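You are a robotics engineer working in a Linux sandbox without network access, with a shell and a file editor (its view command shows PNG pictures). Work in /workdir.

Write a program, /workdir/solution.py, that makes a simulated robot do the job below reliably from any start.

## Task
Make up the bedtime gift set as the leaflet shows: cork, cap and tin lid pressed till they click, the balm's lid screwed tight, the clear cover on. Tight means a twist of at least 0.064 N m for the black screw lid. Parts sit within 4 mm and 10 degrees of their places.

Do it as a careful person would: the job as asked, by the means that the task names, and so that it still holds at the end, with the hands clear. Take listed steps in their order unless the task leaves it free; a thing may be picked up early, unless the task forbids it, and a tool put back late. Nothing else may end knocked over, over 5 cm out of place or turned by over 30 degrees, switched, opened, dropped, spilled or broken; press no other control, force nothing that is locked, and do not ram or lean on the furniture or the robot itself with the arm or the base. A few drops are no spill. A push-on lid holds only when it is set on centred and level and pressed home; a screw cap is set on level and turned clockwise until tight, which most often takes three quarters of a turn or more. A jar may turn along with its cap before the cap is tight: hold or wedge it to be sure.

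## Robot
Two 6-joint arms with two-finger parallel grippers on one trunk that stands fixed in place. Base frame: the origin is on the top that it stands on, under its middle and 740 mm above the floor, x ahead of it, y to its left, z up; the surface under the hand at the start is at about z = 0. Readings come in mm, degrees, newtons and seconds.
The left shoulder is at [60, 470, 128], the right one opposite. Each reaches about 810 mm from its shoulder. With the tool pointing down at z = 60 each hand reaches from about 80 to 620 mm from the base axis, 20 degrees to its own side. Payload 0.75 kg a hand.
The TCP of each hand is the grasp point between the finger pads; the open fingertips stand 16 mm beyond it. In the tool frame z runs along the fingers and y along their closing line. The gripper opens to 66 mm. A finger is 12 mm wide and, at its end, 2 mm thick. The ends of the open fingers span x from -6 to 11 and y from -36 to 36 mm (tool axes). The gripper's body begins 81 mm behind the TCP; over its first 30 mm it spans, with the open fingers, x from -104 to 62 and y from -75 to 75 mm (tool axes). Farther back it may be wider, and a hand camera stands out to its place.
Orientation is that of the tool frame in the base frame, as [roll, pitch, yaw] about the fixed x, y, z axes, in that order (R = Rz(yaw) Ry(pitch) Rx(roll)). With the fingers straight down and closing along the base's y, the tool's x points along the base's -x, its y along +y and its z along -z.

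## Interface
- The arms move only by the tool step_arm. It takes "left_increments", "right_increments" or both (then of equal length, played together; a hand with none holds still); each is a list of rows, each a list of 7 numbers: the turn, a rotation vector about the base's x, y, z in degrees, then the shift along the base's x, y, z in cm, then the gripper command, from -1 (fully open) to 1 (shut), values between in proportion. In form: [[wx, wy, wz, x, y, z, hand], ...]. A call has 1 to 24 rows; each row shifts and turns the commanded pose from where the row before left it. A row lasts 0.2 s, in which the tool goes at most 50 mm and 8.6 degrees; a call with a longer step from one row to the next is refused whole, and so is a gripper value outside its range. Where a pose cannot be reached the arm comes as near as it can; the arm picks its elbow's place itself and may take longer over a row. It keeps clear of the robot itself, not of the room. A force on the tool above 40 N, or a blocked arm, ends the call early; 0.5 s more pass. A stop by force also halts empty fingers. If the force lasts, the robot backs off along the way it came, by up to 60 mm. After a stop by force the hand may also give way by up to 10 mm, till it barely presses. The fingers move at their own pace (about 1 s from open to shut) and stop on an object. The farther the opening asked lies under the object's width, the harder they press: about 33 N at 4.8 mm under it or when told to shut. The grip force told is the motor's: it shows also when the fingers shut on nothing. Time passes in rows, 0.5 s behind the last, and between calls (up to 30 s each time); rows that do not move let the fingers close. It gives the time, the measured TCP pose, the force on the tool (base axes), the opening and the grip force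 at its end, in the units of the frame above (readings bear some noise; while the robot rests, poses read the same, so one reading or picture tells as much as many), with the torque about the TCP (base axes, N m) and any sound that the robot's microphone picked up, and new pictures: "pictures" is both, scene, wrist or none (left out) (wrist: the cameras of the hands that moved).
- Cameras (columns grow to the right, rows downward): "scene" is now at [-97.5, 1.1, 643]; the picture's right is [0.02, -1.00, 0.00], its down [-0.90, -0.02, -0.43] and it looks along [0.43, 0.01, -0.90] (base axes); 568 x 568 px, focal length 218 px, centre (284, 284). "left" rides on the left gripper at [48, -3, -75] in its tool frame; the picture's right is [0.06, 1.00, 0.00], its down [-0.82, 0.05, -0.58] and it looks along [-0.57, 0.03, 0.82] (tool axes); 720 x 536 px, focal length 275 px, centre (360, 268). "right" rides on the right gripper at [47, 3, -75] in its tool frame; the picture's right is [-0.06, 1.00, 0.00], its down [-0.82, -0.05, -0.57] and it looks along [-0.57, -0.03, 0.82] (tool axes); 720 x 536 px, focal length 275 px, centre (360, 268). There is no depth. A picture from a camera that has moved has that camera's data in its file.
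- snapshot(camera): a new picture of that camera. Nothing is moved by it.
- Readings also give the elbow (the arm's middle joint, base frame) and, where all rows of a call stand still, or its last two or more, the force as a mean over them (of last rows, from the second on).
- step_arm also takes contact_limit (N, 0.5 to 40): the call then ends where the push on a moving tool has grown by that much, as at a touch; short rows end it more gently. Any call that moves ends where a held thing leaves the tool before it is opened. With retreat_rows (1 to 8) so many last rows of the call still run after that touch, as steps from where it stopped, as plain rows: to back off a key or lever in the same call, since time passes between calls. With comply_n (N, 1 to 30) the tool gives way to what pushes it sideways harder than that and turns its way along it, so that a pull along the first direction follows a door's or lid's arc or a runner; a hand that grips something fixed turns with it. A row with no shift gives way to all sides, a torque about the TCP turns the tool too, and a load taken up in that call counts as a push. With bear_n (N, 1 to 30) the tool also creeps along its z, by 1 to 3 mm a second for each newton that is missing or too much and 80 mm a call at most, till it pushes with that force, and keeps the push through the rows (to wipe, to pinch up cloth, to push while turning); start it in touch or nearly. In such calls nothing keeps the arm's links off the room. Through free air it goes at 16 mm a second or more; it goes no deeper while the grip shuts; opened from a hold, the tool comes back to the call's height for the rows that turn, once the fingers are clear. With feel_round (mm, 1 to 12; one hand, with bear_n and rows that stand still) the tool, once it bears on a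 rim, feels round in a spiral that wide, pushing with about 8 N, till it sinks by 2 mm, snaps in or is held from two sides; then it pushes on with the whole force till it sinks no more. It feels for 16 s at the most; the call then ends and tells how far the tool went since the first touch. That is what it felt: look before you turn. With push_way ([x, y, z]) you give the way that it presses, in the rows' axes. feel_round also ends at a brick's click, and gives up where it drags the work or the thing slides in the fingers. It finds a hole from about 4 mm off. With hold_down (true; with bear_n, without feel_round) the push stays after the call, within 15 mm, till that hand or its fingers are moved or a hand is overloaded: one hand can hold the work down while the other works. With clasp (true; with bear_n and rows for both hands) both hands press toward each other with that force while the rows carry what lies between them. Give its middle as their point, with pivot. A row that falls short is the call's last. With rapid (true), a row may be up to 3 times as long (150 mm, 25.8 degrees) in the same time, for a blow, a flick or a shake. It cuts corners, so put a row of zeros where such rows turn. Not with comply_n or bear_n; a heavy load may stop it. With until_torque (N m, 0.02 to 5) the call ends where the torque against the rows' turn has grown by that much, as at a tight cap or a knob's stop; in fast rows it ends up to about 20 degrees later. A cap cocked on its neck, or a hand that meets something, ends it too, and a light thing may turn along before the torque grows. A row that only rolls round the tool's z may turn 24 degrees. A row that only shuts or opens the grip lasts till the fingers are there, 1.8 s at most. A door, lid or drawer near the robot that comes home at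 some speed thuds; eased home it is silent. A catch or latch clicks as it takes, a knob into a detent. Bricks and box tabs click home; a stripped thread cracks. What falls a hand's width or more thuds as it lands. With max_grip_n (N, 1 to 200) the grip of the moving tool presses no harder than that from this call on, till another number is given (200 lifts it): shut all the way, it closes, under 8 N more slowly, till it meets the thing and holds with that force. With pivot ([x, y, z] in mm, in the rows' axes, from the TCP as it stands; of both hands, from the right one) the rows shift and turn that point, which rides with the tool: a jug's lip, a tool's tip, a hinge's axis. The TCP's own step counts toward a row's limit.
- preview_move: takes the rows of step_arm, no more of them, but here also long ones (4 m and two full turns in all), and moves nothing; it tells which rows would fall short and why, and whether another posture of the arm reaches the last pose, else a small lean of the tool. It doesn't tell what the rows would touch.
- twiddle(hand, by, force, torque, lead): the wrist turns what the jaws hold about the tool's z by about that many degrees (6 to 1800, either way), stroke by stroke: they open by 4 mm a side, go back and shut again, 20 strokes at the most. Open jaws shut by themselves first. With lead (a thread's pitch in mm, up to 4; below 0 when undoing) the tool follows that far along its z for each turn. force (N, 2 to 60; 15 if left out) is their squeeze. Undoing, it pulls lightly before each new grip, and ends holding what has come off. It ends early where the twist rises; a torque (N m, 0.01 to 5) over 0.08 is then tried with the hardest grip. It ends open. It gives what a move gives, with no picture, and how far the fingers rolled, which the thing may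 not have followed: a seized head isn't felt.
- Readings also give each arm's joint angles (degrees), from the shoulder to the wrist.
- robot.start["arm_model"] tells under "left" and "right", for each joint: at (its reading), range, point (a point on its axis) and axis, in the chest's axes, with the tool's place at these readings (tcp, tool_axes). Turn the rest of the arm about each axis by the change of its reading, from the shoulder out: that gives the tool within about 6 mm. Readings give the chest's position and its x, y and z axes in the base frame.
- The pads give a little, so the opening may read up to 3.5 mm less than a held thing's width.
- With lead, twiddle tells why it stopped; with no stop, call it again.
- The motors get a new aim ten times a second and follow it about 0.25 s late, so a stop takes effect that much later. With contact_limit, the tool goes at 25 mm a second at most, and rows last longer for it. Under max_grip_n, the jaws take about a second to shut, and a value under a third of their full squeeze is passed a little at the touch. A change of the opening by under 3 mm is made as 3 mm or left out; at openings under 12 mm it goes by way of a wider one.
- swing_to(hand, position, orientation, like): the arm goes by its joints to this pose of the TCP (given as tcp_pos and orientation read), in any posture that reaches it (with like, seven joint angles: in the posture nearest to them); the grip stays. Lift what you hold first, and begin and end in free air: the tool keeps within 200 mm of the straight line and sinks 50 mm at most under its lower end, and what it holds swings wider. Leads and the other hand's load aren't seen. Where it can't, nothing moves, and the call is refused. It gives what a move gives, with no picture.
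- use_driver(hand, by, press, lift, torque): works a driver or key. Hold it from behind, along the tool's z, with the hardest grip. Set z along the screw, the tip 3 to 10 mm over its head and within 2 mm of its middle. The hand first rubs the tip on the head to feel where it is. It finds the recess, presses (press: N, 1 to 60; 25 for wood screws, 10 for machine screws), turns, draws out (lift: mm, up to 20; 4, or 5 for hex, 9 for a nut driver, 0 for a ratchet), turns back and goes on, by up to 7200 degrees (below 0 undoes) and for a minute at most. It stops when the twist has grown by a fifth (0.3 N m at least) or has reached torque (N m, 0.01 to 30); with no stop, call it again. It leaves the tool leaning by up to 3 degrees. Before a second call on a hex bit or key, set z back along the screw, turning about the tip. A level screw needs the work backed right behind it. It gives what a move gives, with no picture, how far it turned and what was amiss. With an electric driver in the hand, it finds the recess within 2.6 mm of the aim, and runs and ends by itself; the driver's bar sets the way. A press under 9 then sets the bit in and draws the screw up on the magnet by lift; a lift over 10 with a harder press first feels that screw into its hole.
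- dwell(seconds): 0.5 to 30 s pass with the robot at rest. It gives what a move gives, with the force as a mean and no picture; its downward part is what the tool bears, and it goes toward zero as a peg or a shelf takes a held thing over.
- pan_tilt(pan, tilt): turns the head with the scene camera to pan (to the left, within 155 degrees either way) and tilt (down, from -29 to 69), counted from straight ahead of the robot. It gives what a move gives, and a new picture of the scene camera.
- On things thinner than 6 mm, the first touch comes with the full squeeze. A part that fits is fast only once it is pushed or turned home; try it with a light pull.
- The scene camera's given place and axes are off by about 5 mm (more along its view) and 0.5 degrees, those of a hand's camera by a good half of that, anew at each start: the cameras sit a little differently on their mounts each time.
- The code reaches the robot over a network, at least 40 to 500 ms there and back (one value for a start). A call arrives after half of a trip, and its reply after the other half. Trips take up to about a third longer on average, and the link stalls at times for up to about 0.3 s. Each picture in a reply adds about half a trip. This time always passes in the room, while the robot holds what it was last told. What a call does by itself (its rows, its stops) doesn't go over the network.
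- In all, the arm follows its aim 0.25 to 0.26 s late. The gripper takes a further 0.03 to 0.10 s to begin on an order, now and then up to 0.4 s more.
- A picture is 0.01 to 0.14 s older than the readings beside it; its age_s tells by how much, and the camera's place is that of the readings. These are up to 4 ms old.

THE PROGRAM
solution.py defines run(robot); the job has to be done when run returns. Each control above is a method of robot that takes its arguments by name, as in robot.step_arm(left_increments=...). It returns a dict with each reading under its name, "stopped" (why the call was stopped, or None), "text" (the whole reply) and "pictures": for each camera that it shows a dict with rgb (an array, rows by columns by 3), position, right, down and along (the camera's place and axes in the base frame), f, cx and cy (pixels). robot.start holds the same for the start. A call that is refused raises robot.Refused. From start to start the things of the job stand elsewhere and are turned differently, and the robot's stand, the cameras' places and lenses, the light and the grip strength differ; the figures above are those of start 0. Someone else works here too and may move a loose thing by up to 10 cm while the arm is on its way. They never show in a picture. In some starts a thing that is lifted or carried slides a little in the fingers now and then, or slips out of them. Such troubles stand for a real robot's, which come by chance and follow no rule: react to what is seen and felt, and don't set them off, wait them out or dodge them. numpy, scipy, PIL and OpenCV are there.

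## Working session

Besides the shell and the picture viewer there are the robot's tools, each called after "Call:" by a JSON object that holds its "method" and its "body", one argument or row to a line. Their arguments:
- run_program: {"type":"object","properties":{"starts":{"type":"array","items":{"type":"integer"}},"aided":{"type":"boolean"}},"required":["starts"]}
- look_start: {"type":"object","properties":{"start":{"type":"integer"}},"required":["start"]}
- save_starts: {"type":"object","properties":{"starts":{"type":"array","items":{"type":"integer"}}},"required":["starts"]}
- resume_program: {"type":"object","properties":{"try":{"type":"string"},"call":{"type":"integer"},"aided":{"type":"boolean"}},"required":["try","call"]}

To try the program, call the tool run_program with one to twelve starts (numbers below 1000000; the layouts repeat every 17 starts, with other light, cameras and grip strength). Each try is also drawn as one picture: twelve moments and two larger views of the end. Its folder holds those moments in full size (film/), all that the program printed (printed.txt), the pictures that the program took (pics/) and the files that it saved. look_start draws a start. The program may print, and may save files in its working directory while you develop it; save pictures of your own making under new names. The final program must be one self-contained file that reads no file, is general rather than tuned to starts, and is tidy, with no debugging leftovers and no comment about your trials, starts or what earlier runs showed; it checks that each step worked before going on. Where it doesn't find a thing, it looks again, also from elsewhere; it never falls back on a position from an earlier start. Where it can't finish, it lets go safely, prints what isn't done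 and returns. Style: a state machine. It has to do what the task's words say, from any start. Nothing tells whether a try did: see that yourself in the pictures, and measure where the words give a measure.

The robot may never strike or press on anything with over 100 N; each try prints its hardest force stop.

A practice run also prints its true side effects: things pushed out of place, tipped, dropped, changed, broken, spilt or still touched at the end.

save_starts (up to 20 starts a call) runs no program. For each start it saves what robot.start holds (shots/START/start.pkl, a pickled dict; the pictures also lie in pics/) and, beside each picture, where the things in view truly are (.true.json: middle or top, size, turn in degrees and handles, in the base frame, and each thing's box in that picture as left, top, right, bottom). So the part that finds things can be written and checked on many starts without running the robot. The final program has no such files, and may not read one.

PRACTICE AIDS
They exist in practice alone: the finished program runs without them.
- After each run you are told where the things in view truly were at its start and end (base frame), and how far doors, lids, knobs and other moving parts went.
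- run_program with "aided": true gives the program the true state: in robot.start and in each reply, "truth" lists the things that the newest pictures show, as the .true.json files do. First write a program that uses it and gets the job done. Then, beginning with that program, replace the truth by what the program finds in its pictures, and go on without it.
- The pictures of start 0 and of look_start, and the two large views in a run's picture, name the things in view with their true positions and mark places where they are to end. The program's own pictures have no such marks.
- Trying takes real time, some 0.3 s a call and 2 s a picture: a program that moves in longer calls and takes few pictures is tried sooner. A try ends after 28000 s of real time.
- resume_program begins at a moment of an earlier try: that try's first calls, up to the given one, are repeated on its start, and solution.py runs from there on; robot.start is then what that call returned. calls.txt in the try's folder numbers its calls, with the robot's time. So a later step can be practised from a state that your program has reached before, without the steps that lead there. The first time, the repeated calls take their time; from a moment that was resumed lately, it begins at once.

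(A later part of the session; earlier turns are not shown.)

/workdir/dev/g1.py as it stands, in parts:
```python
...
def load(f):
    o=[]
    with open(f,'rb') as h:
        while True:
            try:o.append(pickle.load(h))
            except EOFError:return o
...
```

Call:
{"method": "run_program", "body": {
  "starts": [162,163,167,168,169,171,172,173,174,175,176,177]
}}

```text
start 162: the program ran to its end; ended at 736 s after 277 calls; force stops 0; side effects: none; picture: runs/043_start162/film.png
truly, at the start (base frame, mm): purple gift box base middle [256.0, -53.0, 17.0], turned -95.0 degrees; pink foam insert middle [207.0, 228.0, 22.0], turned -92.0 degrees; bath salts jar middle [429.0, -426.0, 44.0], turned -87.0 degrees; pillow mist bottle middle [425.0, -341.0, 57.0], turned -87.0 degrees; travel candle tin middle [416.0, -262.0, 36.0], turned -87.0 degrees; purple roll-on oil middle [295.0, -437.0, 47.0], turned -87.0 degrees; green roll-on oil middle [351.0, -255.0, 47.0], turned -87.0 degrees; square balm jar middle [359.0, -384.0, 35.0], turned -79.0 degrees; teal tea caddy middle [354.0, -318.0, 42.0], turned -93.0 degrees; clear gift cover middle [375.0, 222.0, 73.0], turned -92.0 degrees; cork stopper middle [229.0, -436.0, 22.0], turned 93.0 degrees; white spray cap middle [224.0, -321.0, 25.0], turned 93.0 degrees; copper tin lid middle [286.0, -263.0, 18.0], turned 93.0 degrees; black screw lid middle [286.0, -363.0, 19.0], turned 93.0 degrees; gift goods board middle [325.0, -346.0, 6.0], turned -87.0 degrees; gift packaging board middle [295.0, 225.0, 6.0], turned -92.0 degrees
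truly, at the end (base frame, mm): purple gift box base middle [255.0, -55.0, 17.0], turned -97.0 degrees; pink foam insert middle [255.0, -56.0, 16.0], turned -97.0 degrees; bath salts jar middle [294.0, 6.0, 38.0], turned -98.0 degrees; pillow mist bottle middle [289.0, -57.0, 51.0], turned -97.0 degrees; travel candle tin middle [278.0, -122.0, 30.0], turned -91.0 degrees; purple roll-on oil middle [228.0, 23.0, 41.0], turned -97.0 degrees; green roll-on oil middle [221.0, -18.0, 41.0], turned -97.0 degrees; square balm jar middle [218.0, -71.0, 29.0], turned -99.0 degrees; teal tea caddy middle [212.0, -124.0, 36.0], turned -96.0 degrees; clear gift cover middle [253.0, -56.0, 67.0], turned -97.0 degrees; cork stopper middle [294.0, 6.0, 73.0], turned -139.0 degrees; white spray cap middle [289.0, -57.0, 88.0], turned 98.0 degrees; copper tin lid middle [278.0, -122.0, 52.0], turned 148.0 degrees; black screw lid middle [218.0, -71.0, 49.0], turned -24.0 degrees; gift goods board middle [325.0, -346.0, 6.0], turned -87.0 degrees; gift packaging board middle [295.0, 225.0, 6.0], turned -92.0 degrees
grasp: the candle tin is not between the fingers
The gift set is made up.

start 163: the program ran to its end; ended at 775 s after 287 calls; force stops 0; side effects: none; picture: runs/043_start163/film.png
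truly, at the start (base frame, mm): purple gift box base middle [246.0, 2.0, 17.0], turned -106.0 degrees; pink foam insert middle [240.0, 362.0, 22.0], turned -97.0 degrees; bath salts jar middle [428.0, -441.0, 44.0], turned -94.0 degrees; pillow mist bottle middle [434.0, -356.0, 57.0], turned -94.0 degrees; travel candle tin middle [434.0, -276.0, 36.0], turned -94.0 degrees; purple roll-on oil middle [293.0, -437.0, 47.0], turned -94.0 degrees; green roll-on oil middle [370.0, -262.0, 47.0], turned -94.0 degrees; square balm jar middle [363.0, -392.0, 35.0], turned -86.0 degrees; teal tea caddy middle [366.0, -325.0, 42.0], turned -99.0 degrees; clear gift cover middle [407.0, 343.0, 73.0], turned -97.0 degrees; cork stopper middle [229.0, -428.0, 22.0], turned 86.0 degrees; white spray cap middle [236.0, -313.0, 25.0], turned 86.0 degrees; copper tin lid middle [305.0, -263.0, 18.0], turned 86.0 degrees; black screw lid middle [293.0, -362.0, 19.0], turned 86.0 degrees; gift set leaflet middle [600.0, -30.0, 133.0], turned -90.0 degrees; gift goods board middle [334.0, -350.0, 6.0], turned -94.0 degrees
truly, at the end (base frame, mm): purple gift box base middle [244.0, 3.0, 17.0], turned -106.0 degrees; pink foam insert middle [245.0, 3.0, 16.0], turned -106.0 degrees; bath salts jar middle [293.0, 58.0, 38.0], turned -106.0 degrees; pillow mist bottle middle [279.0, -5.0, 51.0], turned -105.0 degrees; travel candle tin middle [257.0, -66.0, 30.0], turned -104.0 degrees; purple roll-on oil middle [229.0, 87.0, 41.0], turned -107.0 degrees; green roll-on oil middle [219.0, 44.0, 41.0], turned -105.0 degrees; square balm jar middle [206.0, -6.0, 29.0], turned -107.0 degrees; teal tea caddy middle [191.0, -58.0, 36.0], turned -106.0 degrees; clear gift cover middle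 [245.0, 2.0, 67.0], turned -106.0 degrees; cork stopper middle [293.0, 58.0, 73.0], turned -8.0 degrees; white spray cap middle [279.0, -5.0, 88.0], turned 104.0 degrees; copper tin lid middle [257.0, -66.0, 52.0], turned 126.0 degrees; black screw lid middle [206.0, -6.0, 49.0], turned -61.0 degrees; gift packaging board middle [327.0, 352.0, 6.0], turned -97.0 degrees; gift goods board middle [334.0, -350.0, 6.0], turned -94.0 degrees
The gift set is made up.

start 167: the program ran to its end; ended at 800 s after 296 calls; force stops 0; side effects: none; picture: runs/043_start167/film.png
truly, at the start (base frame, mm): purple gift box base middle [259.0, -85.0, 17.0], turned -87.0 degrees; pink foam insert middle [219.0, 280.0, 22.0], turned -102.0 degrees; bath salts jar middle [416.0, -475.0, 44.0], turned -97.0 degrees; pillow mist bottle middle [427.0, -391.0, 57.0], turned -97.0 degrees; travel candle tin middle [432.0, -311.0, 36.0], turned -97.0 degrees; purple roll-on oil middle [282.0, -463.0, 47.0], turned -97.0 degrees; green roll-on oil middle [369.0, -293.0, 47.0], turned -97.0 degrees; square balm jar middle [355.0, -422.0, 35.0], turned -89.0 degrees; teal tea caddy middle [361.0, -355.0, 42.0], turned -103.0 degrees; clear gift cover middle [383.0, 245.0, 73.0], turned -102.0 degrees; cork stopper middle [218.0, -450.0, 22.0], turned 83.0 degrees; white spray cap middle [232.0, -336.0, 25.0], turned 83.0 degrees; copper tin lid middle [304.0, -289.0, 18.0], turned 83.0 degrees; black screw lid middle [286.0, -388.0, 19.0], turned 83.0 degrees; gift goods board middle [328.0, -378.0, 6.0], turned -97.0 degrees; gift set leaflet middle [600.0, -30.0, 133.0], turned -90.0 degrees
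truly, at the end (base frame, mm): purple gift box base middle [253.0, -89.0, 17.0], turned -88.0 degrees; pink foam insert middle [253.0, -89.0, 16.0], turned -89.0 degrees; bath salts jar middle [282.0, -22.0, 38.0], turned -88.0 degrees; pillow mist bottle middle [286.0, -86.0, 51.0], turned -88.0 degrees; travel candle tin middle [284.0, -151.0, 30.0], turned -88.0 degrees; purple roll-on oil middle [215.0, -15.0, 41.0], turned -85.0 degrees; green roll-on oil middle [215.0, -56.0, 41.0], turned -83.0 degrees; square balm jar middle [218.0, -109.0, 29.0], turned -91.0 degrees; teal tea caddy middle [220.0, -163.0, 36.0], turned -88.0 degrees; clear gift cover middle [253.0, -91.0, 67.0], turned -88.0 degrees; cork stopper middle [282.0, -22.0, 73.0], turned 136.0 degrees; white spray cap middle [286.0, -86.0, 88.0], turned 106.0 degrees; copper tin lid middle [284.0, -151.0, 52.0], turned 121.0 degrees; black screw lid middle [218.0, -109.0, 49.0], turned -75.0 degrees; gift goods board middle [328.0, -378.0, 6.0], turned -97.0 degrees; gift packaging board middle [305.0, 262.0, 6.0], turned -102.0 degrees
The gift set is made up.

start 168: the program ran to its end; ended at 775 s after 314 calls; force stops 0; side effects: none; picture: runs/043_start168/film.png
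truly, at the start (base frame, mm): purple gift box base middle [248.0, -80.0, 17.0], turned -107.0 degrees; pink foam insert middle [232.0, 236.0, 22.0], turned -89.0 degrees; bath salts jar middle [428.0, -475.0, 44.0], turned -91.0 degrees; pillow mist bottle middle [430.0, -390.0, 57.0], turned -91.0 degrees; travel candle tin middle [427.0, -310.0, 36.0], turned -91.0 degrees; purple roll-on oil middle [293.0, -476.0, 47.0], turned -91.0 degrees; green roll-on oil middle [363.0, -298.0, 47.0], turned -91.0 degrees; square balm jar middle [361.0, -428.0, 35.0], turned -83.0 degrees; teal tea caddy middle [361.0, -361.0, 42.0], turned -97.0 degrees; clear gift cover middle [400.0, 239.0, 73.0], turned -89.0 degrees; cork stopper middle [228.0, -470.0, 22.0], turned 89.0 degrees; white spray cap middle [231.0, -355.0, 25.0], turned 89.0 degrees; copper tin lid middle [298.0, -302.0, 18.0], turned 89.0 degrees; black screw lid middle [290.0, -401.0, 19.0], turned 89.0 degrees; gift goods board middle [330.0, -387.0, 6.0], turned -91.0 degrees; gift packaging board middle [320.0, 238.0, 6.0], turned -89.0 degrees
truly, at the end (base frame, mm): purple gift box base middle [245.0, -85.0, 17.0], turned -106.0 degrees; pink foam insert middle [245.0, -85.0, 16.0], turned -106.0 degrees; bath salts jar middle [294.0, -31.0, 38.0], turned -106.0 degrees; pillow mist bottle middle [279.0, -92.0, 51.0], turned -107.0 degrees; travel candle tin middle [256.0, -153.0, 30.0], turned -105.0 degrees; purple roll-on oil middle [231.0, -1.0, 41.0], turned -111.0 degrees; green roll-on oil middle [218.0, -42.0, 41.0], turned -107.0 degrees; square balm jar middle [205.0, -92.0, 29.0], turned -106.0 degrees; teal tea caddy middle [191.0, -145.0, 36.0], turned -106.0 degrees; clear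 gift cover middle [244.0, -85.0, 67.0], turned 74.0 degrees; cork stopper middle [294.0, -31.0, 73.0], turned 150.0 degrees; white spray cap middle [279.0, -92.0, 88.0], turned 117.0 degrees; copper tin lid middle [256.0, -153.0, 52.0], turned 73.0 degrees; black screw lid middle [205.0, -92.0, 49.0], turned -17.0 degrees; gift goods board middle [330.0, -387.0, 6.0], turned -91.0 degrees; gift packaging board middle [320.0, 238.0, 6.0], turned -89.0 degrees
grasp: the right arm stopped: stopped in row 6 (right hand): the held thing left the tool; the commanded pose is now the measured one
carry: the left arm stopped: stopped in row 7 (left hand): the held thing left the tool; the commanded pose is now the measured one
The gift set is made up.

start 169: the program ran to its end; ended at 800 s after 287 calls; force stops 0; side effects: none; picture: runs/043_start169/film.png
truly, at the start (base frame, mm): purple gift box base middle [316.0, -60.0, 17.0], turned -67.0 degrees; pink foam insert middle [232.0, 265.0, 22.0], turned -89.0 degrees; bath salts jar middle [432.0, -476.0, 44.0], turned -94.0 degrees; pillow mist bottle middle [438.0, -391.0, 57.0], turned -94.0 degrees; travel candle tin middle [439.0, -311.0, 36.0], turned -94.0 degrees; purple roll-on oil middle [297.0, -472.0, 47.0], turned -94.0 degrees; green roll-on oil middle [374.0, -296.0, 47.0], turned -94.0 degrees; square balm jar middle [368.0, -426.0, 35.0], turned -86.0 degrees; teal tea caddy middle [370.0, -359.0, 42.0], turned -99.0 degrees; clear gift cover middle [400.0, 268.0, 73.0], turned -89.0 degrees; cork stopper middle [233.0, -462.0, 22.0], turned 86.0 degrees; white spray cap middle [241.0, -347.0, 25.0], turned 86.0 degrees; copper tin lid middle [309.0, -297.0, 18.0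], turned 86.0 degrees; black screw lid middle [297.0, -396.0, 19.0], turned 86.0 degrees; gift goods board middle [338.0, -384.0, 6.0], turned -94.0 degrees; gift set leaflet middle [600.0, -30.0, 133.0], turned -90.0 degrees
truly, at the end (base frame, mm): purple gift box base middle [315.0, -64.0, 17.0], turned -68.0 degrees; pink foam insert middle [315.0, -65.0, 16.0], turned -68.0 degrees; bath salts jar middle [318.0, 9.0, 38.0], turned -68.0 degrees; pillow mist bottle middle [345.0, -50.0, 51.0], turned -67.0 degrees; travel candle tin middle [366.0, -112.0, 30.0], turned -67.0 degrees; purple roll-on oil middle [252.0, -9.0, 41.0], turned -67.0 degrees; green roll-on oil middle [268.0, -49.0, 41.0], turned -68.0 degrees; square balm jar middle [290.0, -95.0, 29.0], turned -70.0 degrees; teal tea caddy middle [310.0, -146.0, 36.0], turned -68.0 degrees; clear gift cover middle [314.0, -66.0, 67.0], turned -68.0 degrees; cork stopper middle [318.0, 9.0, 73.0], turned 112.0 degrees; white spray cap middle [345.0, -50.0, 88.0], turned 97.0 degrees; copper tin lid middle [366.0, -112.0, 52.0], turned 82.0 degrees; black screw lid middle [290.0, -95.0, 49.0], turned -40.0 degrees; gift goods board middle [338.0, -384.0, 6.0], turned -94.0 degrees; gift packaging board middle [320.0, 266.0, 6.0], turned -89.0 degrees
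The gift set is made up.

start 171: the program ran to its end; ended at 760 s after 297 calls; force stops 0; side effects: none; picture: runs/043_start171/film.png
truly, at the start (base frame, mm): purple gift box base middle [303.0, 38.0, 17.0], turned -108.0 degrees; pink foam insert middle [237.0, 341.0, 22.0], turned -96.0 degrees; bath salts jar middle [433.0, -424.0, 44.0], turned -83.0 degrees; pillow mist bottle middle [423.0, -339.0, 57.0], turned -83.0 degrees; travel candle tin middle [409.0, -260.0, 36.0], turned -83.0 degrees; purple roll-on oil middle [300.0, -445.0, 47.0], turned -83.0 degrees; green roll-on oil middle [343.0, -258.0, 47.0], turned -83.0 degrees; square balm jar middle [361.0, -387.0, 35.0], turned -75.0 degrees; teal tea caddy middle [351.0, -321.0, 42.0], turned -89.0 degrees; clear gift cover middle [405.0, 324.0, 73.0], turned -96.0 degrees; cork stopper middle [235.0, -447.0, 22.0], turned 97.0 degrees; white spray cap middle [221.0, -333.0, 25.0], turned 97.0 degrees; copper tin lid middle [279.0, -271.0, 18.0], turned 97.0 degrees; black screw lid middle [286.0, -371.0, 19.0], turned 97.0 degrees; gift goods board middle [324.0, -351.0, 6.0], turned -83.0 degrees; gift set leaflet middle [593.0, -53.0, 133.0], turned -90.0 degrees
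truly, at the end (base frame, mm): purple gift box base middle [304.0, 33.0, 17.0], turned -108.0 degrees; pink foam insert middle [304.0, 33.0, 16.0], turned -108.0 degrees; bath salts jar middle [354.0, 87.0, 38.0], turned -108.0 degrees; pillow mist bottle middle [338.0, 25.0, 51.0], turned -108.0 degrees; travel candle tin middle [313.0, -37.0, 30.0], turned -107.0 degrees; purple roll-on oil middle [293.0, 117.0, 41.0], turned -108.0 degrees; green roll-on oil middle [280.0, 77.0, 41.0], turned -109.0 degrees; square balm jar middle [265.0, 26.0, 29.0], turned -110.0 degrees; teal tea caddy middle [248.0, -26.0, 36.0], turned -108.0 degrees; clear gift cover middle [305.0, 33.0, 67.0], turned -108.0 degrees; cork stopper middle [354.0, 87.0, 73.0], turned -17.0 degrees; white spray cap middle [338.0, 25.0, 88.0], turned 109.0 degrees; copper tin lid middle [313.0, -37.0, 52.0], turned 73.0 degrees; black screw lid middle [265.0, 26.0, 49.0], turned -21.0 degrees; gift packaging board middle [325.0, 332.0, 6.0], turned -96.0 degrees; gift goods board middle [324.0, -351.0, 6.0], turned -83.0 degrees
grasp: the candle tin is not between the fingers
The gift set is made up.

start 172: the program ran to its end; ended at 708 s after 280 calls; force stops 0; side effects: none; picture: runs/043_start172/film.png
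truly, at the start (base frame, mm): purple gift box base middle [291.0, -63.0, 17.0], turned -96.0 degrees; pink foam insert middle [235.0, 236.0, 22.0], turned -90.0 degrees; bath salts jar middle [443.0, -425.0, 44.0], turned -84.0 degrees; pillow mist bottle middle [435.0, -341.0, 57.0], turned -84.0 degrees; travel candle tin middle [422.0, -262.0, 36.0], turned -84.0 degrees; purple roll-on oil middle [309.0, -444.0, 47.0], turned -84.0 degrees; green roll-on oil middle [356.0, -258.0, 47.0], turned -84.0 degrees; square balm jar middle [371.0, -387.0, 35.0], turned -76.0 degrees; teal tea caddy middle [362.0, -321.0, 42.0], turned -90.0 degrees; clear gift cover middle [403.0, 236.0, 73.0], turned -90.0 degrees; cork stopper middle [244.0, -445.0, 22.0], turned 96.0 degrees; white spray cap middle [233.0, -331.0, 25.0], turned 96.0 degrees; copper tin lid middle [292.0, -269.0, 18.0], turned 96.0 degrees; black screw lid middle [297.0, -369.0, 19.0], turned 96.0 degrees; gift packaging board middle [323.0, 236.0, 6.0], turned -90.0 degrees; gift goods board middle [335.0, -351.0, 6.0], turned -84.0 degrees
truly, at the end (base frame, mm): purple gift box base middle [288.0, -65.0, 17.0], turned -96.0 degrees; pink foam insert middle [288.0, -65.0, 16.0], turned -97.0 degrees; bath salts jar middle [326.0, -4.0, 38.0], turned -96.0 degrees; pillow mist bottle middle [322.0, -68.0, 51.0], turned -96.0 degrees; travel candle tin middle [311.0, -132.0, 30.0], turned -96.0 degrees; purple roll-on oil middle [261.0, 15.0, 41.0], turned -96.0 degrees; green roll-on oil middle [256.0, -29.0, 41.0], turned -96.0 degrees; square balm jar middle [251.0, -80.0, 29.0], turned -99.0 degrees; teal tea caddy middle [244.0, -134.0, 36.0], turned -96.0 degrees; clear gift cover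 middle [289.0, -67.0, 67.0], turned -96.0 degrees; cork stopper middle [326.0, -4.0, 73.0], turned 142.0 degrees; white spray cap middle [322.0, -68.0, 88.0], turned 103.0 degrees; copper tin lid middle [311.0, -132.0, 52.0], turned 159.0 degrees; black screw lid middle [251.0, -80.0, 49.0], turned -25.0 degrees; gift goods board middle [335.0, -351.0, 6.0], turned -84.0 degrees; gift packaging board middle [323.0, 236.0, 6.0], turned -90.0 degrees
The gift set is made up.

start 173: the program ran to its end; ended at 664 s after 283 calls; force stops 0; side effects: none; picture: runs/043_start173/film.png
truly, at the start (base frame, mm): purple gift box base middle [294.0, -63.0, 17.0], turned -69.0 degrees; pink foam insert middle [201.0, 244.0, 22.0], turned -87.0 degrees; bath salts jar middle [429.0, -433.0, 44.0], turned -87.0 degrees; pillow mist bottle middle [425.0, -348.0, 57.0], turned -87.0 degrees; travel candle tin middle [417.0, -269.0, 36.0], turned -87.0 degrees; purple roll-on oil middle [294.0, -444.0, 47.0], turned -87.0 degrees; green roll-on oil middle [351.0, -262.0, 47.0], turned -87.0 degrees; square balm jar middle [359.0, -391.0, 35.0], turned -79.0 degrees; teal tea caddy middle [354.0, -325.0, 42.0], turned -93.0 degrees; clear gift cover middle [369.0, 254.0, 73.0], turned -87.0 degrees; cork stopper middle [229.0, -442.0, 22.0], turned 93.0 degrees; white spray cap middle [224.0, -327.0, 25.0], turned 93.0 degrees; copper tin lid middle [286.0, -270.0, 18.0], turned 93.0 degrees; black screw lid middle [286.0, -370.0, 19.0], turned 93.0 degrees; gift packaging board middle [289.0, 249.0, 6.0], turned -87.0 degrees; gift goods board middle [325.0, -353.0, 6.0], turned -87.0 degrees
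truly, at the end (base frame, mm): purple gift box base middle [290.0, -67.0, 17.0], turned -71.0 degrees; pink foam insert middle [290.0, -66.0, 16.0], turned -71.0 degrees; bath salts jar middle [298.0, 6.0, 38.0], turned -71.0 degrees; pillow mist bottle middle [322.0, -53.0, 51.0], turned -71.0 degrees; travel candle tin middle [339.0, -117.0, 30.0], turned -72.0 degrees; purple roll-on oil middle [230.0, -5.0, 41.0], turned -71.0 degrees; green roll-on oil middle [244.0, -46.0, 41.0], turned -71.0 degrees; square balm jar middle [262.0, -95.0, 29.0], turned -72.0 degrees; teal tea caddy middle [280.0, -146.0, 36.0], turned -71.0 degrees; clear gift cover middle [290.0, -68.0, 67.0], turned -71.0 degrees; cork stopper middle [298.0, 6.0, 73.0], turned 153.0 degrees; white spray cap middle [322.0, -53.0, 88.0], turned 107.0 degrees; copper tin lid middle [339.0, -117.0, 52.0], turned 109.0 degrees; black screw lid middle [262.0, -95.0, 49.0], turned -27.0 degrees; gift goods board middle [325.0, -353.0, 6.0], turned -87.0 degrees; gift packaging board middle [289.0, 249.0, 6.0], turned -87.0 degrees
The gift set is made up.

start 174: the program ran to its end; ended at 786 s after 306 calls; force stops 0; side effects: none; picture: runs/043_start174/film.png
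truly, at the start (base frame, mm): purple gift box base middle [317.0, 28.0, 17.0], turned -95.0 degrees; pink foam insert middle [275.0, 328.0, 22.0], turned -92.0 degrees; bath salts jar middle [431.0, -456.0, 44.0], turned -95.0 degrees; pillow mist bottle middle [438.0, -371.0, 57.0], turned -95.0 degrees; travel candle tin middle [440.0, -291.0, 36.0], turned -95.0 degrees; purple roll-on oil middle [296.0, -449.0, 47.0], turned -95.0 degrees; green roll-on oil middle [376.0, -275.0, 47.0], turned -95.0 degrees; square balm jar middle [367.0, -405.0, 35.0], turned -87.0 degrees; teal tea caddy middle [370.0, -338.0, 42.0], turned -100.0 degrees; clear gift cover middle [443.0, 323.0, 73.0], turned -92.0 degrees; cork stopper middle [231.0, -439.0, 22.0], turned 85.0 degrees; white spray cap middle [241.0, -324.0, 25.0], turned 85.0 degrees; copper tin lid middle [310.0, -275.0, 18.0], turned 85.0 degrees; black screw lid middle [297.0, -374.0, 19.0], turned 85.0 degrees; gift set leaflet middle [600.0, -30.0, 133.0], turned -90.0 degrees; gift goods board middle [338.0, -363.0, 6.0], turned -95.0 degrees
truly, at the end (base frame, mm): purple gift box base middle [313.0, 27.0, 17.0], turned -98.0 degrees; pink foam insert middle [314.0, 26.0, 16.0], turned -98.0 degrees; bath salts jar middle [355.0, 88.0, 38.0], turned -97.0 degrees; pillow mist bottle middle [349.0, 25.0, 51.0], turned -97.0 degrees; travel candle tin middle [336.0, -39.0, 30.0], turned -97.0 degrees; purple roll-on oil middle [288.0, 107.0, 41.0], turned -97.0 degrees; green roll-on oil middle [283.0, 65.0, 41.0], turned -97.0 degrees; square balm jar middle [277.0, 13.0, 29.0], turned -98.0 degrees; teal tea caddy middle [269.0, -40.0, 36.0], turned -98.0 degrees; clear gift cover middle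 [314.0, 25.0, 67.0], turned -98.0 degrees; cork stopper middle [355.0, 88.0, 73.0], turned -121.0 degrees; white spray cap middle [349.0, 25.0, 88.0], turned 99.0 degrees; copper tin lid middle [336.0, -39.0, 52.0], turned 97.0 degrees; black screw lid middle [277.0, 13.0, 49.0], turned -67.0 degrees; gift goods board middle [338.0, -363.0, 6.0], turned -95.0 degrees; gift packaging board middle [363.0, 326.0, 6.0], turned -92.0 degrees
regrip: the fingers do not get round the screw lid
The gift set is made up.

start 175: the program ran to its end; ended at 693 s after 270 calls; force stops 0; side effects: none; picture: runs/043_start175/film.png
truly, at the start (base frame, mm): purple gift box base middle [284.0, -62.0, 17.0], turned -71.0 degrees; pink foam insert middle [220.0, 294.0, 22.0], turned -103.0 degrees; bath salts jar middle [439.0, -451.0, 44.0], turned -90.0 degrees; pillow mist bottle middle [440.0, -366.0, 57.0], turned -90.0 degrees; travel candle tin middle [435.0, -286.0, 36.0], turned -90.0 degrees; purple roll-on oil middle [304.0, -456.0, 47.0], turned -90.0 degrees; green roll-on oil middle [370.0, -276.0, 47.0], turned -90.0 degrees; square balm jar middle [372.0, -406.0, 35.0], turned -82.0 degrees; teal tea caddy middle [370.0, -339.0, 42.0], turned -96.0 degrees; clear gift cover middle [384.0, 256.0, 73.0], turned -103.0 degrees; cork stopper middle [239.0, -451.0, 22.0], turned 90.0 degrees; white spray cap middle [240.0, -336.0, 25.0], turned 90.0 degrees; copper tin lid middle [305.0, -281.0, 18.0], turned 90.0 degrees; black screw lid middle [300.0, -381.0, 19.0], turned 90.0 degrees; gift goods board middle [340.0, -366.0, 6.0], turned -90.0 degrees; gift packaging board middle [306.0, 274.0, 6.0], turned -103.0 degrees
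truly, at the end (base frame, mm): purple gift box base middle [281.0, -62.0, 17.0], turned -74.0 degrees; pink foam insert middle [281.0, -61.0, 16.0], turned -74.0 degrees; bath salts jar middle [292.0, 11.0, 38.0], turned -74.0 degrees; pillow mist bottle middle [313.0, -51.0, 51.0], turned -73.0 degrees; travel candle tin middle [327.0, -114.0, 30.0], turned -73.0 degrees; purple roll-on oil middle [224.0, 2.0, 41.0], turned -73.0 degrees; green roll-on oil middle [237.0, -40.0, 41.0], turned -74.0 degrees; square balm jar middle [253.0, -90.0, 29.0], turned -75.0 degrees; teal tea caddy middle [267.0, -142.0, 36.0], turned -74.0 degrees; clear gift cover middle [279.0, -63.0, 67.0], turned -74.0 degrees; cork stopper middle [292.0, 11.0, 73.0], turned 151.0 degrees; white spray cap middle [313.0, -51.0, 88.0], turned 121.0 degrees; copper tin lid middle [327.0, -114.0, 52.0], turned 151.0 degrees; black screw lid middle [253.0, -90.0, 49.0], turned -31.0 degrees; gift goods board middle [340.0, -366.0, 6.0], turned -90.0 degrees; gift packaging board middle [306.0, 274.0, 6.0], turned -103.0 degrees
The gift set is made up.

start 176: the program ran to its end; ended at 1029 s after 374 calls; force stops 0; side effects: none; picture: runs/043_start176/film.png
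truly, at the start (base frame, mm): purple gift box base middle [305.0, -43.0, 17.0], turned -96.0 degrees; pink foam insert middle [223.0, 301.0, 22.0], turned -99.0 degrees; bath salts jar middle [445.0, -455.0, 44.0], turned -86.0 degrees; pillow mist bottle middle [439.0, -370.0, 57.0], turned -86.0 degrees; travel candle tin middle [429.0, -290.0, 36.0], turned -86.0 degrees; purple roll-on oil middle [311.0, -469.0, 47.0], turned -86.0 degrees; green roll-on oil middle [363.0, -285.0, 47.0], turned -86.0 degrees; square balm jar middle [374.0, -414.0, 35.0], turned -78.0 degrees; teal tea caddy middle [368.0, -347.0, 42.0], turned -92.0 degrees; clear gift cover middle [389.0, 275.0, 73.0], turned -99.0 degrees; cork stopper middle [246.0, -468.0, 22.0], turned 94.0 degrees; white spray cap middle [238.0, -353.0, 25.0], turned 94.0 degrees; copper tin lid middle [299.0, -294.0, 18.0], turned 94.0 degrees; black screw lid middle [301.0, -394.0, 19.0], turned 94.0 degrees; gift goods board middle [340.0, -376.0, 6.0], turned -86.0 degrees; gift packaging board middle [310.0, 287.0, 6.0], turned -99.0 degrees
truly, at the end (base frame, mm): purple gift box base middle [333.0, -24.0, 17.0], turned -90.0 degrees; pink foam insert middle [332.0, -23.0, 16.0], turned -91.0 degrees; bath salts jar middle [364.0, 42.0, 38.0], turned -90.0 degrees; pillow mist bottle middle [367.0, -22.0, 51.0], turned 117.0 degrees; travel candle tin middle [362.0, -87.0, 30.0], turned -90.0 degrees; purple roll-on oil middle [296.0, 54.0, 41.0], turned -91.0 degrees; green roll-on oil middle [295.0, 10.0, 41.0], turned -135.0 degrees; square balm jar middle [296.0, -41.0, 29.0], turned -91.0 degrees; teal tea caddy middle [297.0, -97.0, 36.0], turned -91.0 degrees; clear gift cover middle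 [332.0, -23.0, 67.0], turned -91.0 degrees; cork stopper middle [364.0, 42.0, 73.0], turned 150.0 degrees; white spray cap middle [367.0, -22.0, 88.0], turned 111.0 degrees; copper tin lid middle [362.0, -87.0, 52.0], turned 113.0 degrees; black screw lid middle [296.0, -41.0, 49.0], turned -31.0 degrees; gift goods board middle [340.0, -376.0, 6.0], turned -86.0 degrees; gift packaging board middle [310.0, 287.0, 6.0], turned -99.0 degrees
grasp: the salts jar is not between the fingers
carry: the right arm stopped: stopped in row 9 (right hand): the held thing left the tool; the commanded pose is now the measured one
inspect: the mist bottle does not sit in its place
The gift set is made up.

start 177: the program ran to its end; ended at 666 s after 137 calls; force stops 4, the hardest at 44 N; side effects: none; picture: runs/043_start177/film.png
truly, at the start (base frame, mm): purple gift box base middle [261.0, -52.0, 17.0], turned -73.0 degrees; pink foam insert middle [208.0, 261.0, 22.0], turned -85.0 degrees; bath salts jar middle [418.0, -460.0, 44.0], turned -91.0 degrees; pillow mist bottle middle [419.0, -375.0, 57.0], turned -91.0 degrees; travel candle tin middle [416.0, -295.0, 36.0], turned -91.0 degrees; purple roll-on oil middle [283.0, -464.0, 47.0], turned -91.0 degrees; green roll-on oil middle [351.0, -284.0, 47.0], turned -91.0 degrees; square balm jar middle [351.0, -414.0, 35.0], turned -83.0 degrees; teal tea caddy middle [350.0, -347.0, 42.0], turned -96.0 degrees; clear gift cover middle [375.0, 275.0, 73.0], turned -85.0 degrees; cork stopper middle [218.0, -458.0, 22.0], turned 89.0 degrees; white spray cap middle [220.0, -343.0, 25.0], turned 89.0 degrees; copper tin lid middle [286.0, -289.0, 18.0], turned 89.0 degrees; black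 screw lid middle [279.0, -388.0, 19.0], turned 89.0 degrees; gift set leaflet middle [592.0, -16.0, 133.0], turned -88.0 degrees; gift goods board middle [319.0, -374.0, 6.0], turned -91.0 degrees
truly, at the end (base frame, mm): purple gift box base middle [237.0, 46.0, 17.0], turned -74.0 degrees; pink foam insert middle [229.0, 74.0, 32.0], turned -74.0 degrees; bath salts jar middle [418.0, -460.0, 44.0], turned -91.0 degrees; pillow mist bottle middle [419.0, -375.0, 57.0], turned -91.0 degrees; travel candle tin middle [416.0, -295.0, 36.0], turned -91.0 degrees; purple roll-on oil middle [283.0, -464.0, 47.0], turned -91.0 degrees; green roll-on oil middle [351.0, -284.0, 47.0], turned -91.0 degrees; square balm jar middle [351.0, -414.0, 35.0], turned -83.0 degrees; teal tea caddy middle [350.0, -347.0, 42.0], turned -96.0 degrees; clear gift cover middle [394.0, 324.0, 73.0], turned -76.0 degrees; cork stopper middle [218.0, -458.0, 22.0], turned 89.0 degrees; white spray cap middle [220.0, -343.0, 25.0], turned 89.0 degrees; copper tin lid middle [286.0, -289.0, 18.0], turned 89.0 degrees; black screw lid middle [279.0, -388.0, 19.0], turned 89.0 degrees; gift goods board middle [319.0, -374.0, 6.0], turned -91.0 degrees; gift packaging board middle [319.0, 312.0, 6.0], turned -75.0 degrees
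insert: the left arm stopped: stopped in row 12 (left hand): the force on the tool passed its limit at 40 N (the readings are from after the stop); the commanded pose is now the measured one
insert: the left arm stopped: stopped in row 13 (left hand): the force on the tool passed its limit at 42 N (the readings are from after the stop); the commanded pose is now the measured one
approach: the foam is not to be seen
approach: the foam is not to be seen
Not done: foam, salts jar, mist bottle, candle tin, tin lid, spray cap, cork, balm jar, tea caddy, screw lid, green roll-on, purple roll-on, cover
```

```bash
cd /workdir; python3 - <<'E'
import glob,os,json
fs=sorted(glob.glob('/workdir/runs/043_start177/pics/*.json'))
print(' '.join('%s:(%d,%d,%d)'%(os.path.basename(f)[:5],*json.load(open(f))['position']) for f in fs))
E
head -50 runs/043_start177/calls.txt | tr '\n' ';'
```

```text
000_l:(305,34,291) 000_r:(270,-269,375) 000_s:(-86,-4,654) 006_s:(-91,0,648) 007_r:(224,-390,374) 008_r:(333,-387,370) 010_r:(238,-96,243) 014_l:(206,295,362) 015_l:(314,288,368) 017_l:(236,2,229) 020_r:(374,-314,313) 021_r:(249,-315,315) 024_l:(178,281,164) 026_l:(179,282,129) 027_l:(182,284,102) 031_l:(180,284,128) 033_l:(223,-37,143) 036_l:(220,-36,118) 039_l:(226,-34,96) 040_l:(227,-35,95) 043_l:(223,-39,114) 044_l:(222,-39,115) 048_l:(225,-38,96) 050_l:(224,-37,157) 053_l:(222,-38,159) 055_l:(220,-35,113) 056_l:(220,-36,114) 063_l:(226,-39,95) 064_l:(227,-36,95) 067_l:(221,-35,111) 069_l:(227,-36,95) 071_l:(226,-37,95) 073_l:(231,-44,107) 074_l:(230,-44,106) 078_l:(236,-45,95) 079_l:(234,-46,96) 082_l:(227,-50,144) 085_l:(232,-47,129) 092_l:(236,-38,99) 093_l:(235,-39,99) 096_l:(226,-47,104) 097_l:(228,-46,106) 100_l:(233,-43,100) 102_l:(232,-41,101) 108_l:(216,98,282) 111_l:(214,98,275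) 112_l:(145,107,280) 114_l:(278,102,282) 115_l:(211,107,293) 117_l:(144,112,300) 118_l:(275,105,300) 121_r:(168,-97,315) 122_r:(319,-94,315) 125_l:(178,302,314) 126_l:(333,289,310) 129_r:(211,-382,315) 130_r:(354,-383,313) 132_l:(242,433,317) 133_l:(356,444,311) 135_l:(176,186,312) 136_l:(365,171,304) 138_r:(178,-198,314) 140_r:(363,-189,310) 141_r:(231,-437,314) 142_r:(348,-452,313) 147_l:(210,110,308) 148_l:(147,116,311) 149_l:(276,108,307) 150_l:(211,113,311) 152_l:(147,117,311) 153_l:(277,110,307) 154_l:(139,89,311) 156_l:(289,82,307) 157_l:(197,340,320) 158_l:(351,330,313) 161_r:(214,-382,315) 162_r:(356,-384,312) 164_l:(240,434,316) 165_l:(354,443,312) 166_l:(173,189,313) 167_l:(364,174,307) 170_r:(178,-196,313) 171_r:(364,-186,313) 172_r:(232,-438,316) 173_r:(347,-450,313)
1 11.9 s step_arm;2 13.0 s swing_to;3 15.2 s step_arm;4 16.2 s swing_to;5 17.6 s pan_tilt;6 21.4 s step_arm;7 33.4 s step_arm;8 43.7 s step_arm;9 58.5 s step_arm;10 61.0 s step_arm;11 68.7 s step_arm;12 73.3 s step_arm;13 82.8 s step_arm;14 85.2 s step_arm;15 91.8 s step_arm;16 96.8 s step_arm;17 99.5 s step_arm;18 103.2 s step_arm;19 105.6 s step_arm;20 107.1 s step_arm;21 110.0 s step_arm;22 112.5 s step_arm;23 117.2 s step_arm;24 121.0 s step_arm;25 123.5 s step_arm;26 128.2 s step_arm;27 131.9 s step_arm;28 134.7 s step_arm;29 139.2 s step_arm;30 141.6 s step_arm;31 145.5 s step_arm;32 149.6 s step_arm;33 152.0 s step_arm;34 155.7 s step_arm;35 156.9 s step_arm;36 159.4 s step_arm;37 160.6 s swing_to;38 160.9 s snapshot;39 164.8 s step_arm;40 167.1 s step_arm;41 170.2 s step_arm;42 173.4 s step_arm;43 175.8 s step_arm;44 177.8 s step_arm;45 179.6 s step_arm;46 183.5 s step_arm;47 187.0 s step_arm;48 191.2 s step_arm;49 194.2 s step_arm;50 197.9 s step_arm;
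```

View /workdir/runs/043_start177/film.png

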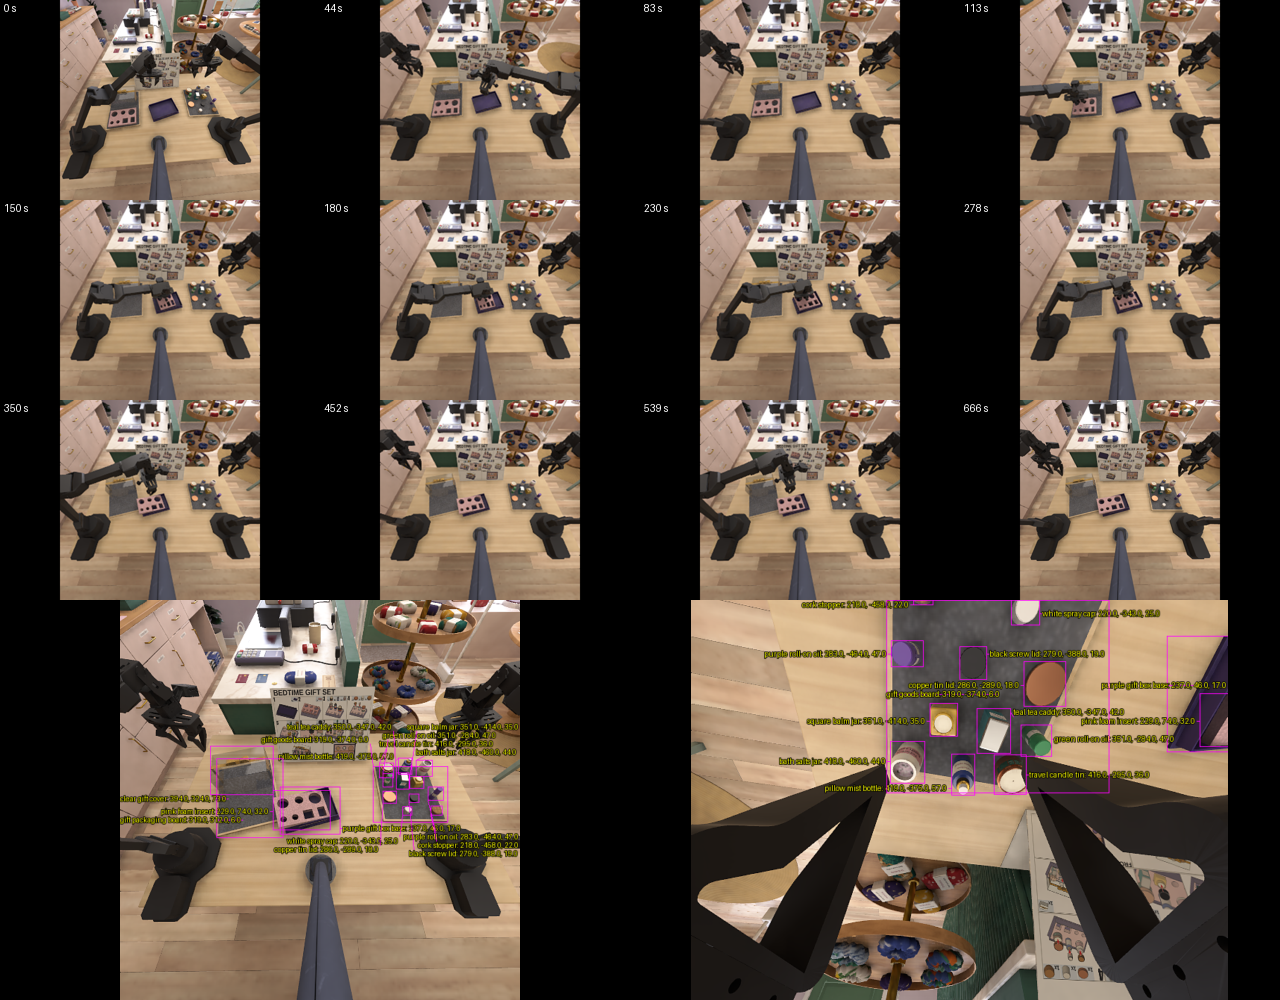

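Call:
{"method": "save_starts", "body": {
  "starts": [177,176,168,167,169,171,172,173,174,175]
}}

```text
shots/177: start.pkl, pics/000_scene.true.json, pics/000_right.true.json, pics/000_left.true.json
shots/176: start.pkl, pics/000_scene.true.json, pics/000_right.true.json, pics/000_left.true.json
shots/168: start.pkl, pics/000_scene.true.json, pics/000_right.true.json, pics/000_left.true.json
shots/167: start.pkl, pics/000_scene.true.json, pics/000_right.true.json, pics/000_left.true.json
shots/169: start.pkl, pics/000_scene.true.json, pics/000_right.true.json, pics/000_left.true.json
shots/171: start.pkl, pics/000_scene.true.json, pics/000_right.true.json, pics/000_left.true.json
shots/172: start.pkl, pics/000_scene.true.json, pics/000_right.true.json, pics/000_left.true.json
shots/173: start.pkl, pics/000_scene.true.json, pics/000_right.true.json, pics/000_left.true.json
shots/174: start.pkl, pics/000_scene.true.json, pics/000_right.true.json, pics/000_left.true.json
shots/175: start.pkl, pics/000_scene.true.json, pics/000_right.true.json, pics/000_left.true.json
```

```bash
cd /workdir && ls && wc -l src/*.py solution.py && cat runs/043_start177/printed.txt | head -60
```

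```text
build.sh
dev
pics
runs
shots
solution.py
src
start0
tmp
   100 src/a_geom.py
   139 src/b_shapes.py
   167 src/c_belief.py
   139 src/d_parts.py
   231 src/e_view.py
   256 src/f_arm.py
   279 src/g_world.py
   238 src/h_plan.py
   582 src/i_job.py
  2124 solution.py
  4255 total
insert: the left arm stopped: stopped in row 12 (left hand): the force on the tool passed its limit at 40 N (the readings are from after the stop); the commanded pose is now the measured one
insert: the left arm stopped: stopped in row 13 (left hand): the force on the tool passed its limit at 42 N (the readings are from after the stop); the commanded pose is now the measured one
approach: the foam is not to be seen
approach: the foam is not to be seen
Not done: foam, salts jar, mist bottle, candle tin, tin lid, spray cap, cork, balm jar, tea caddy, screw lid, green roll-on, purple roll-on, cover
```

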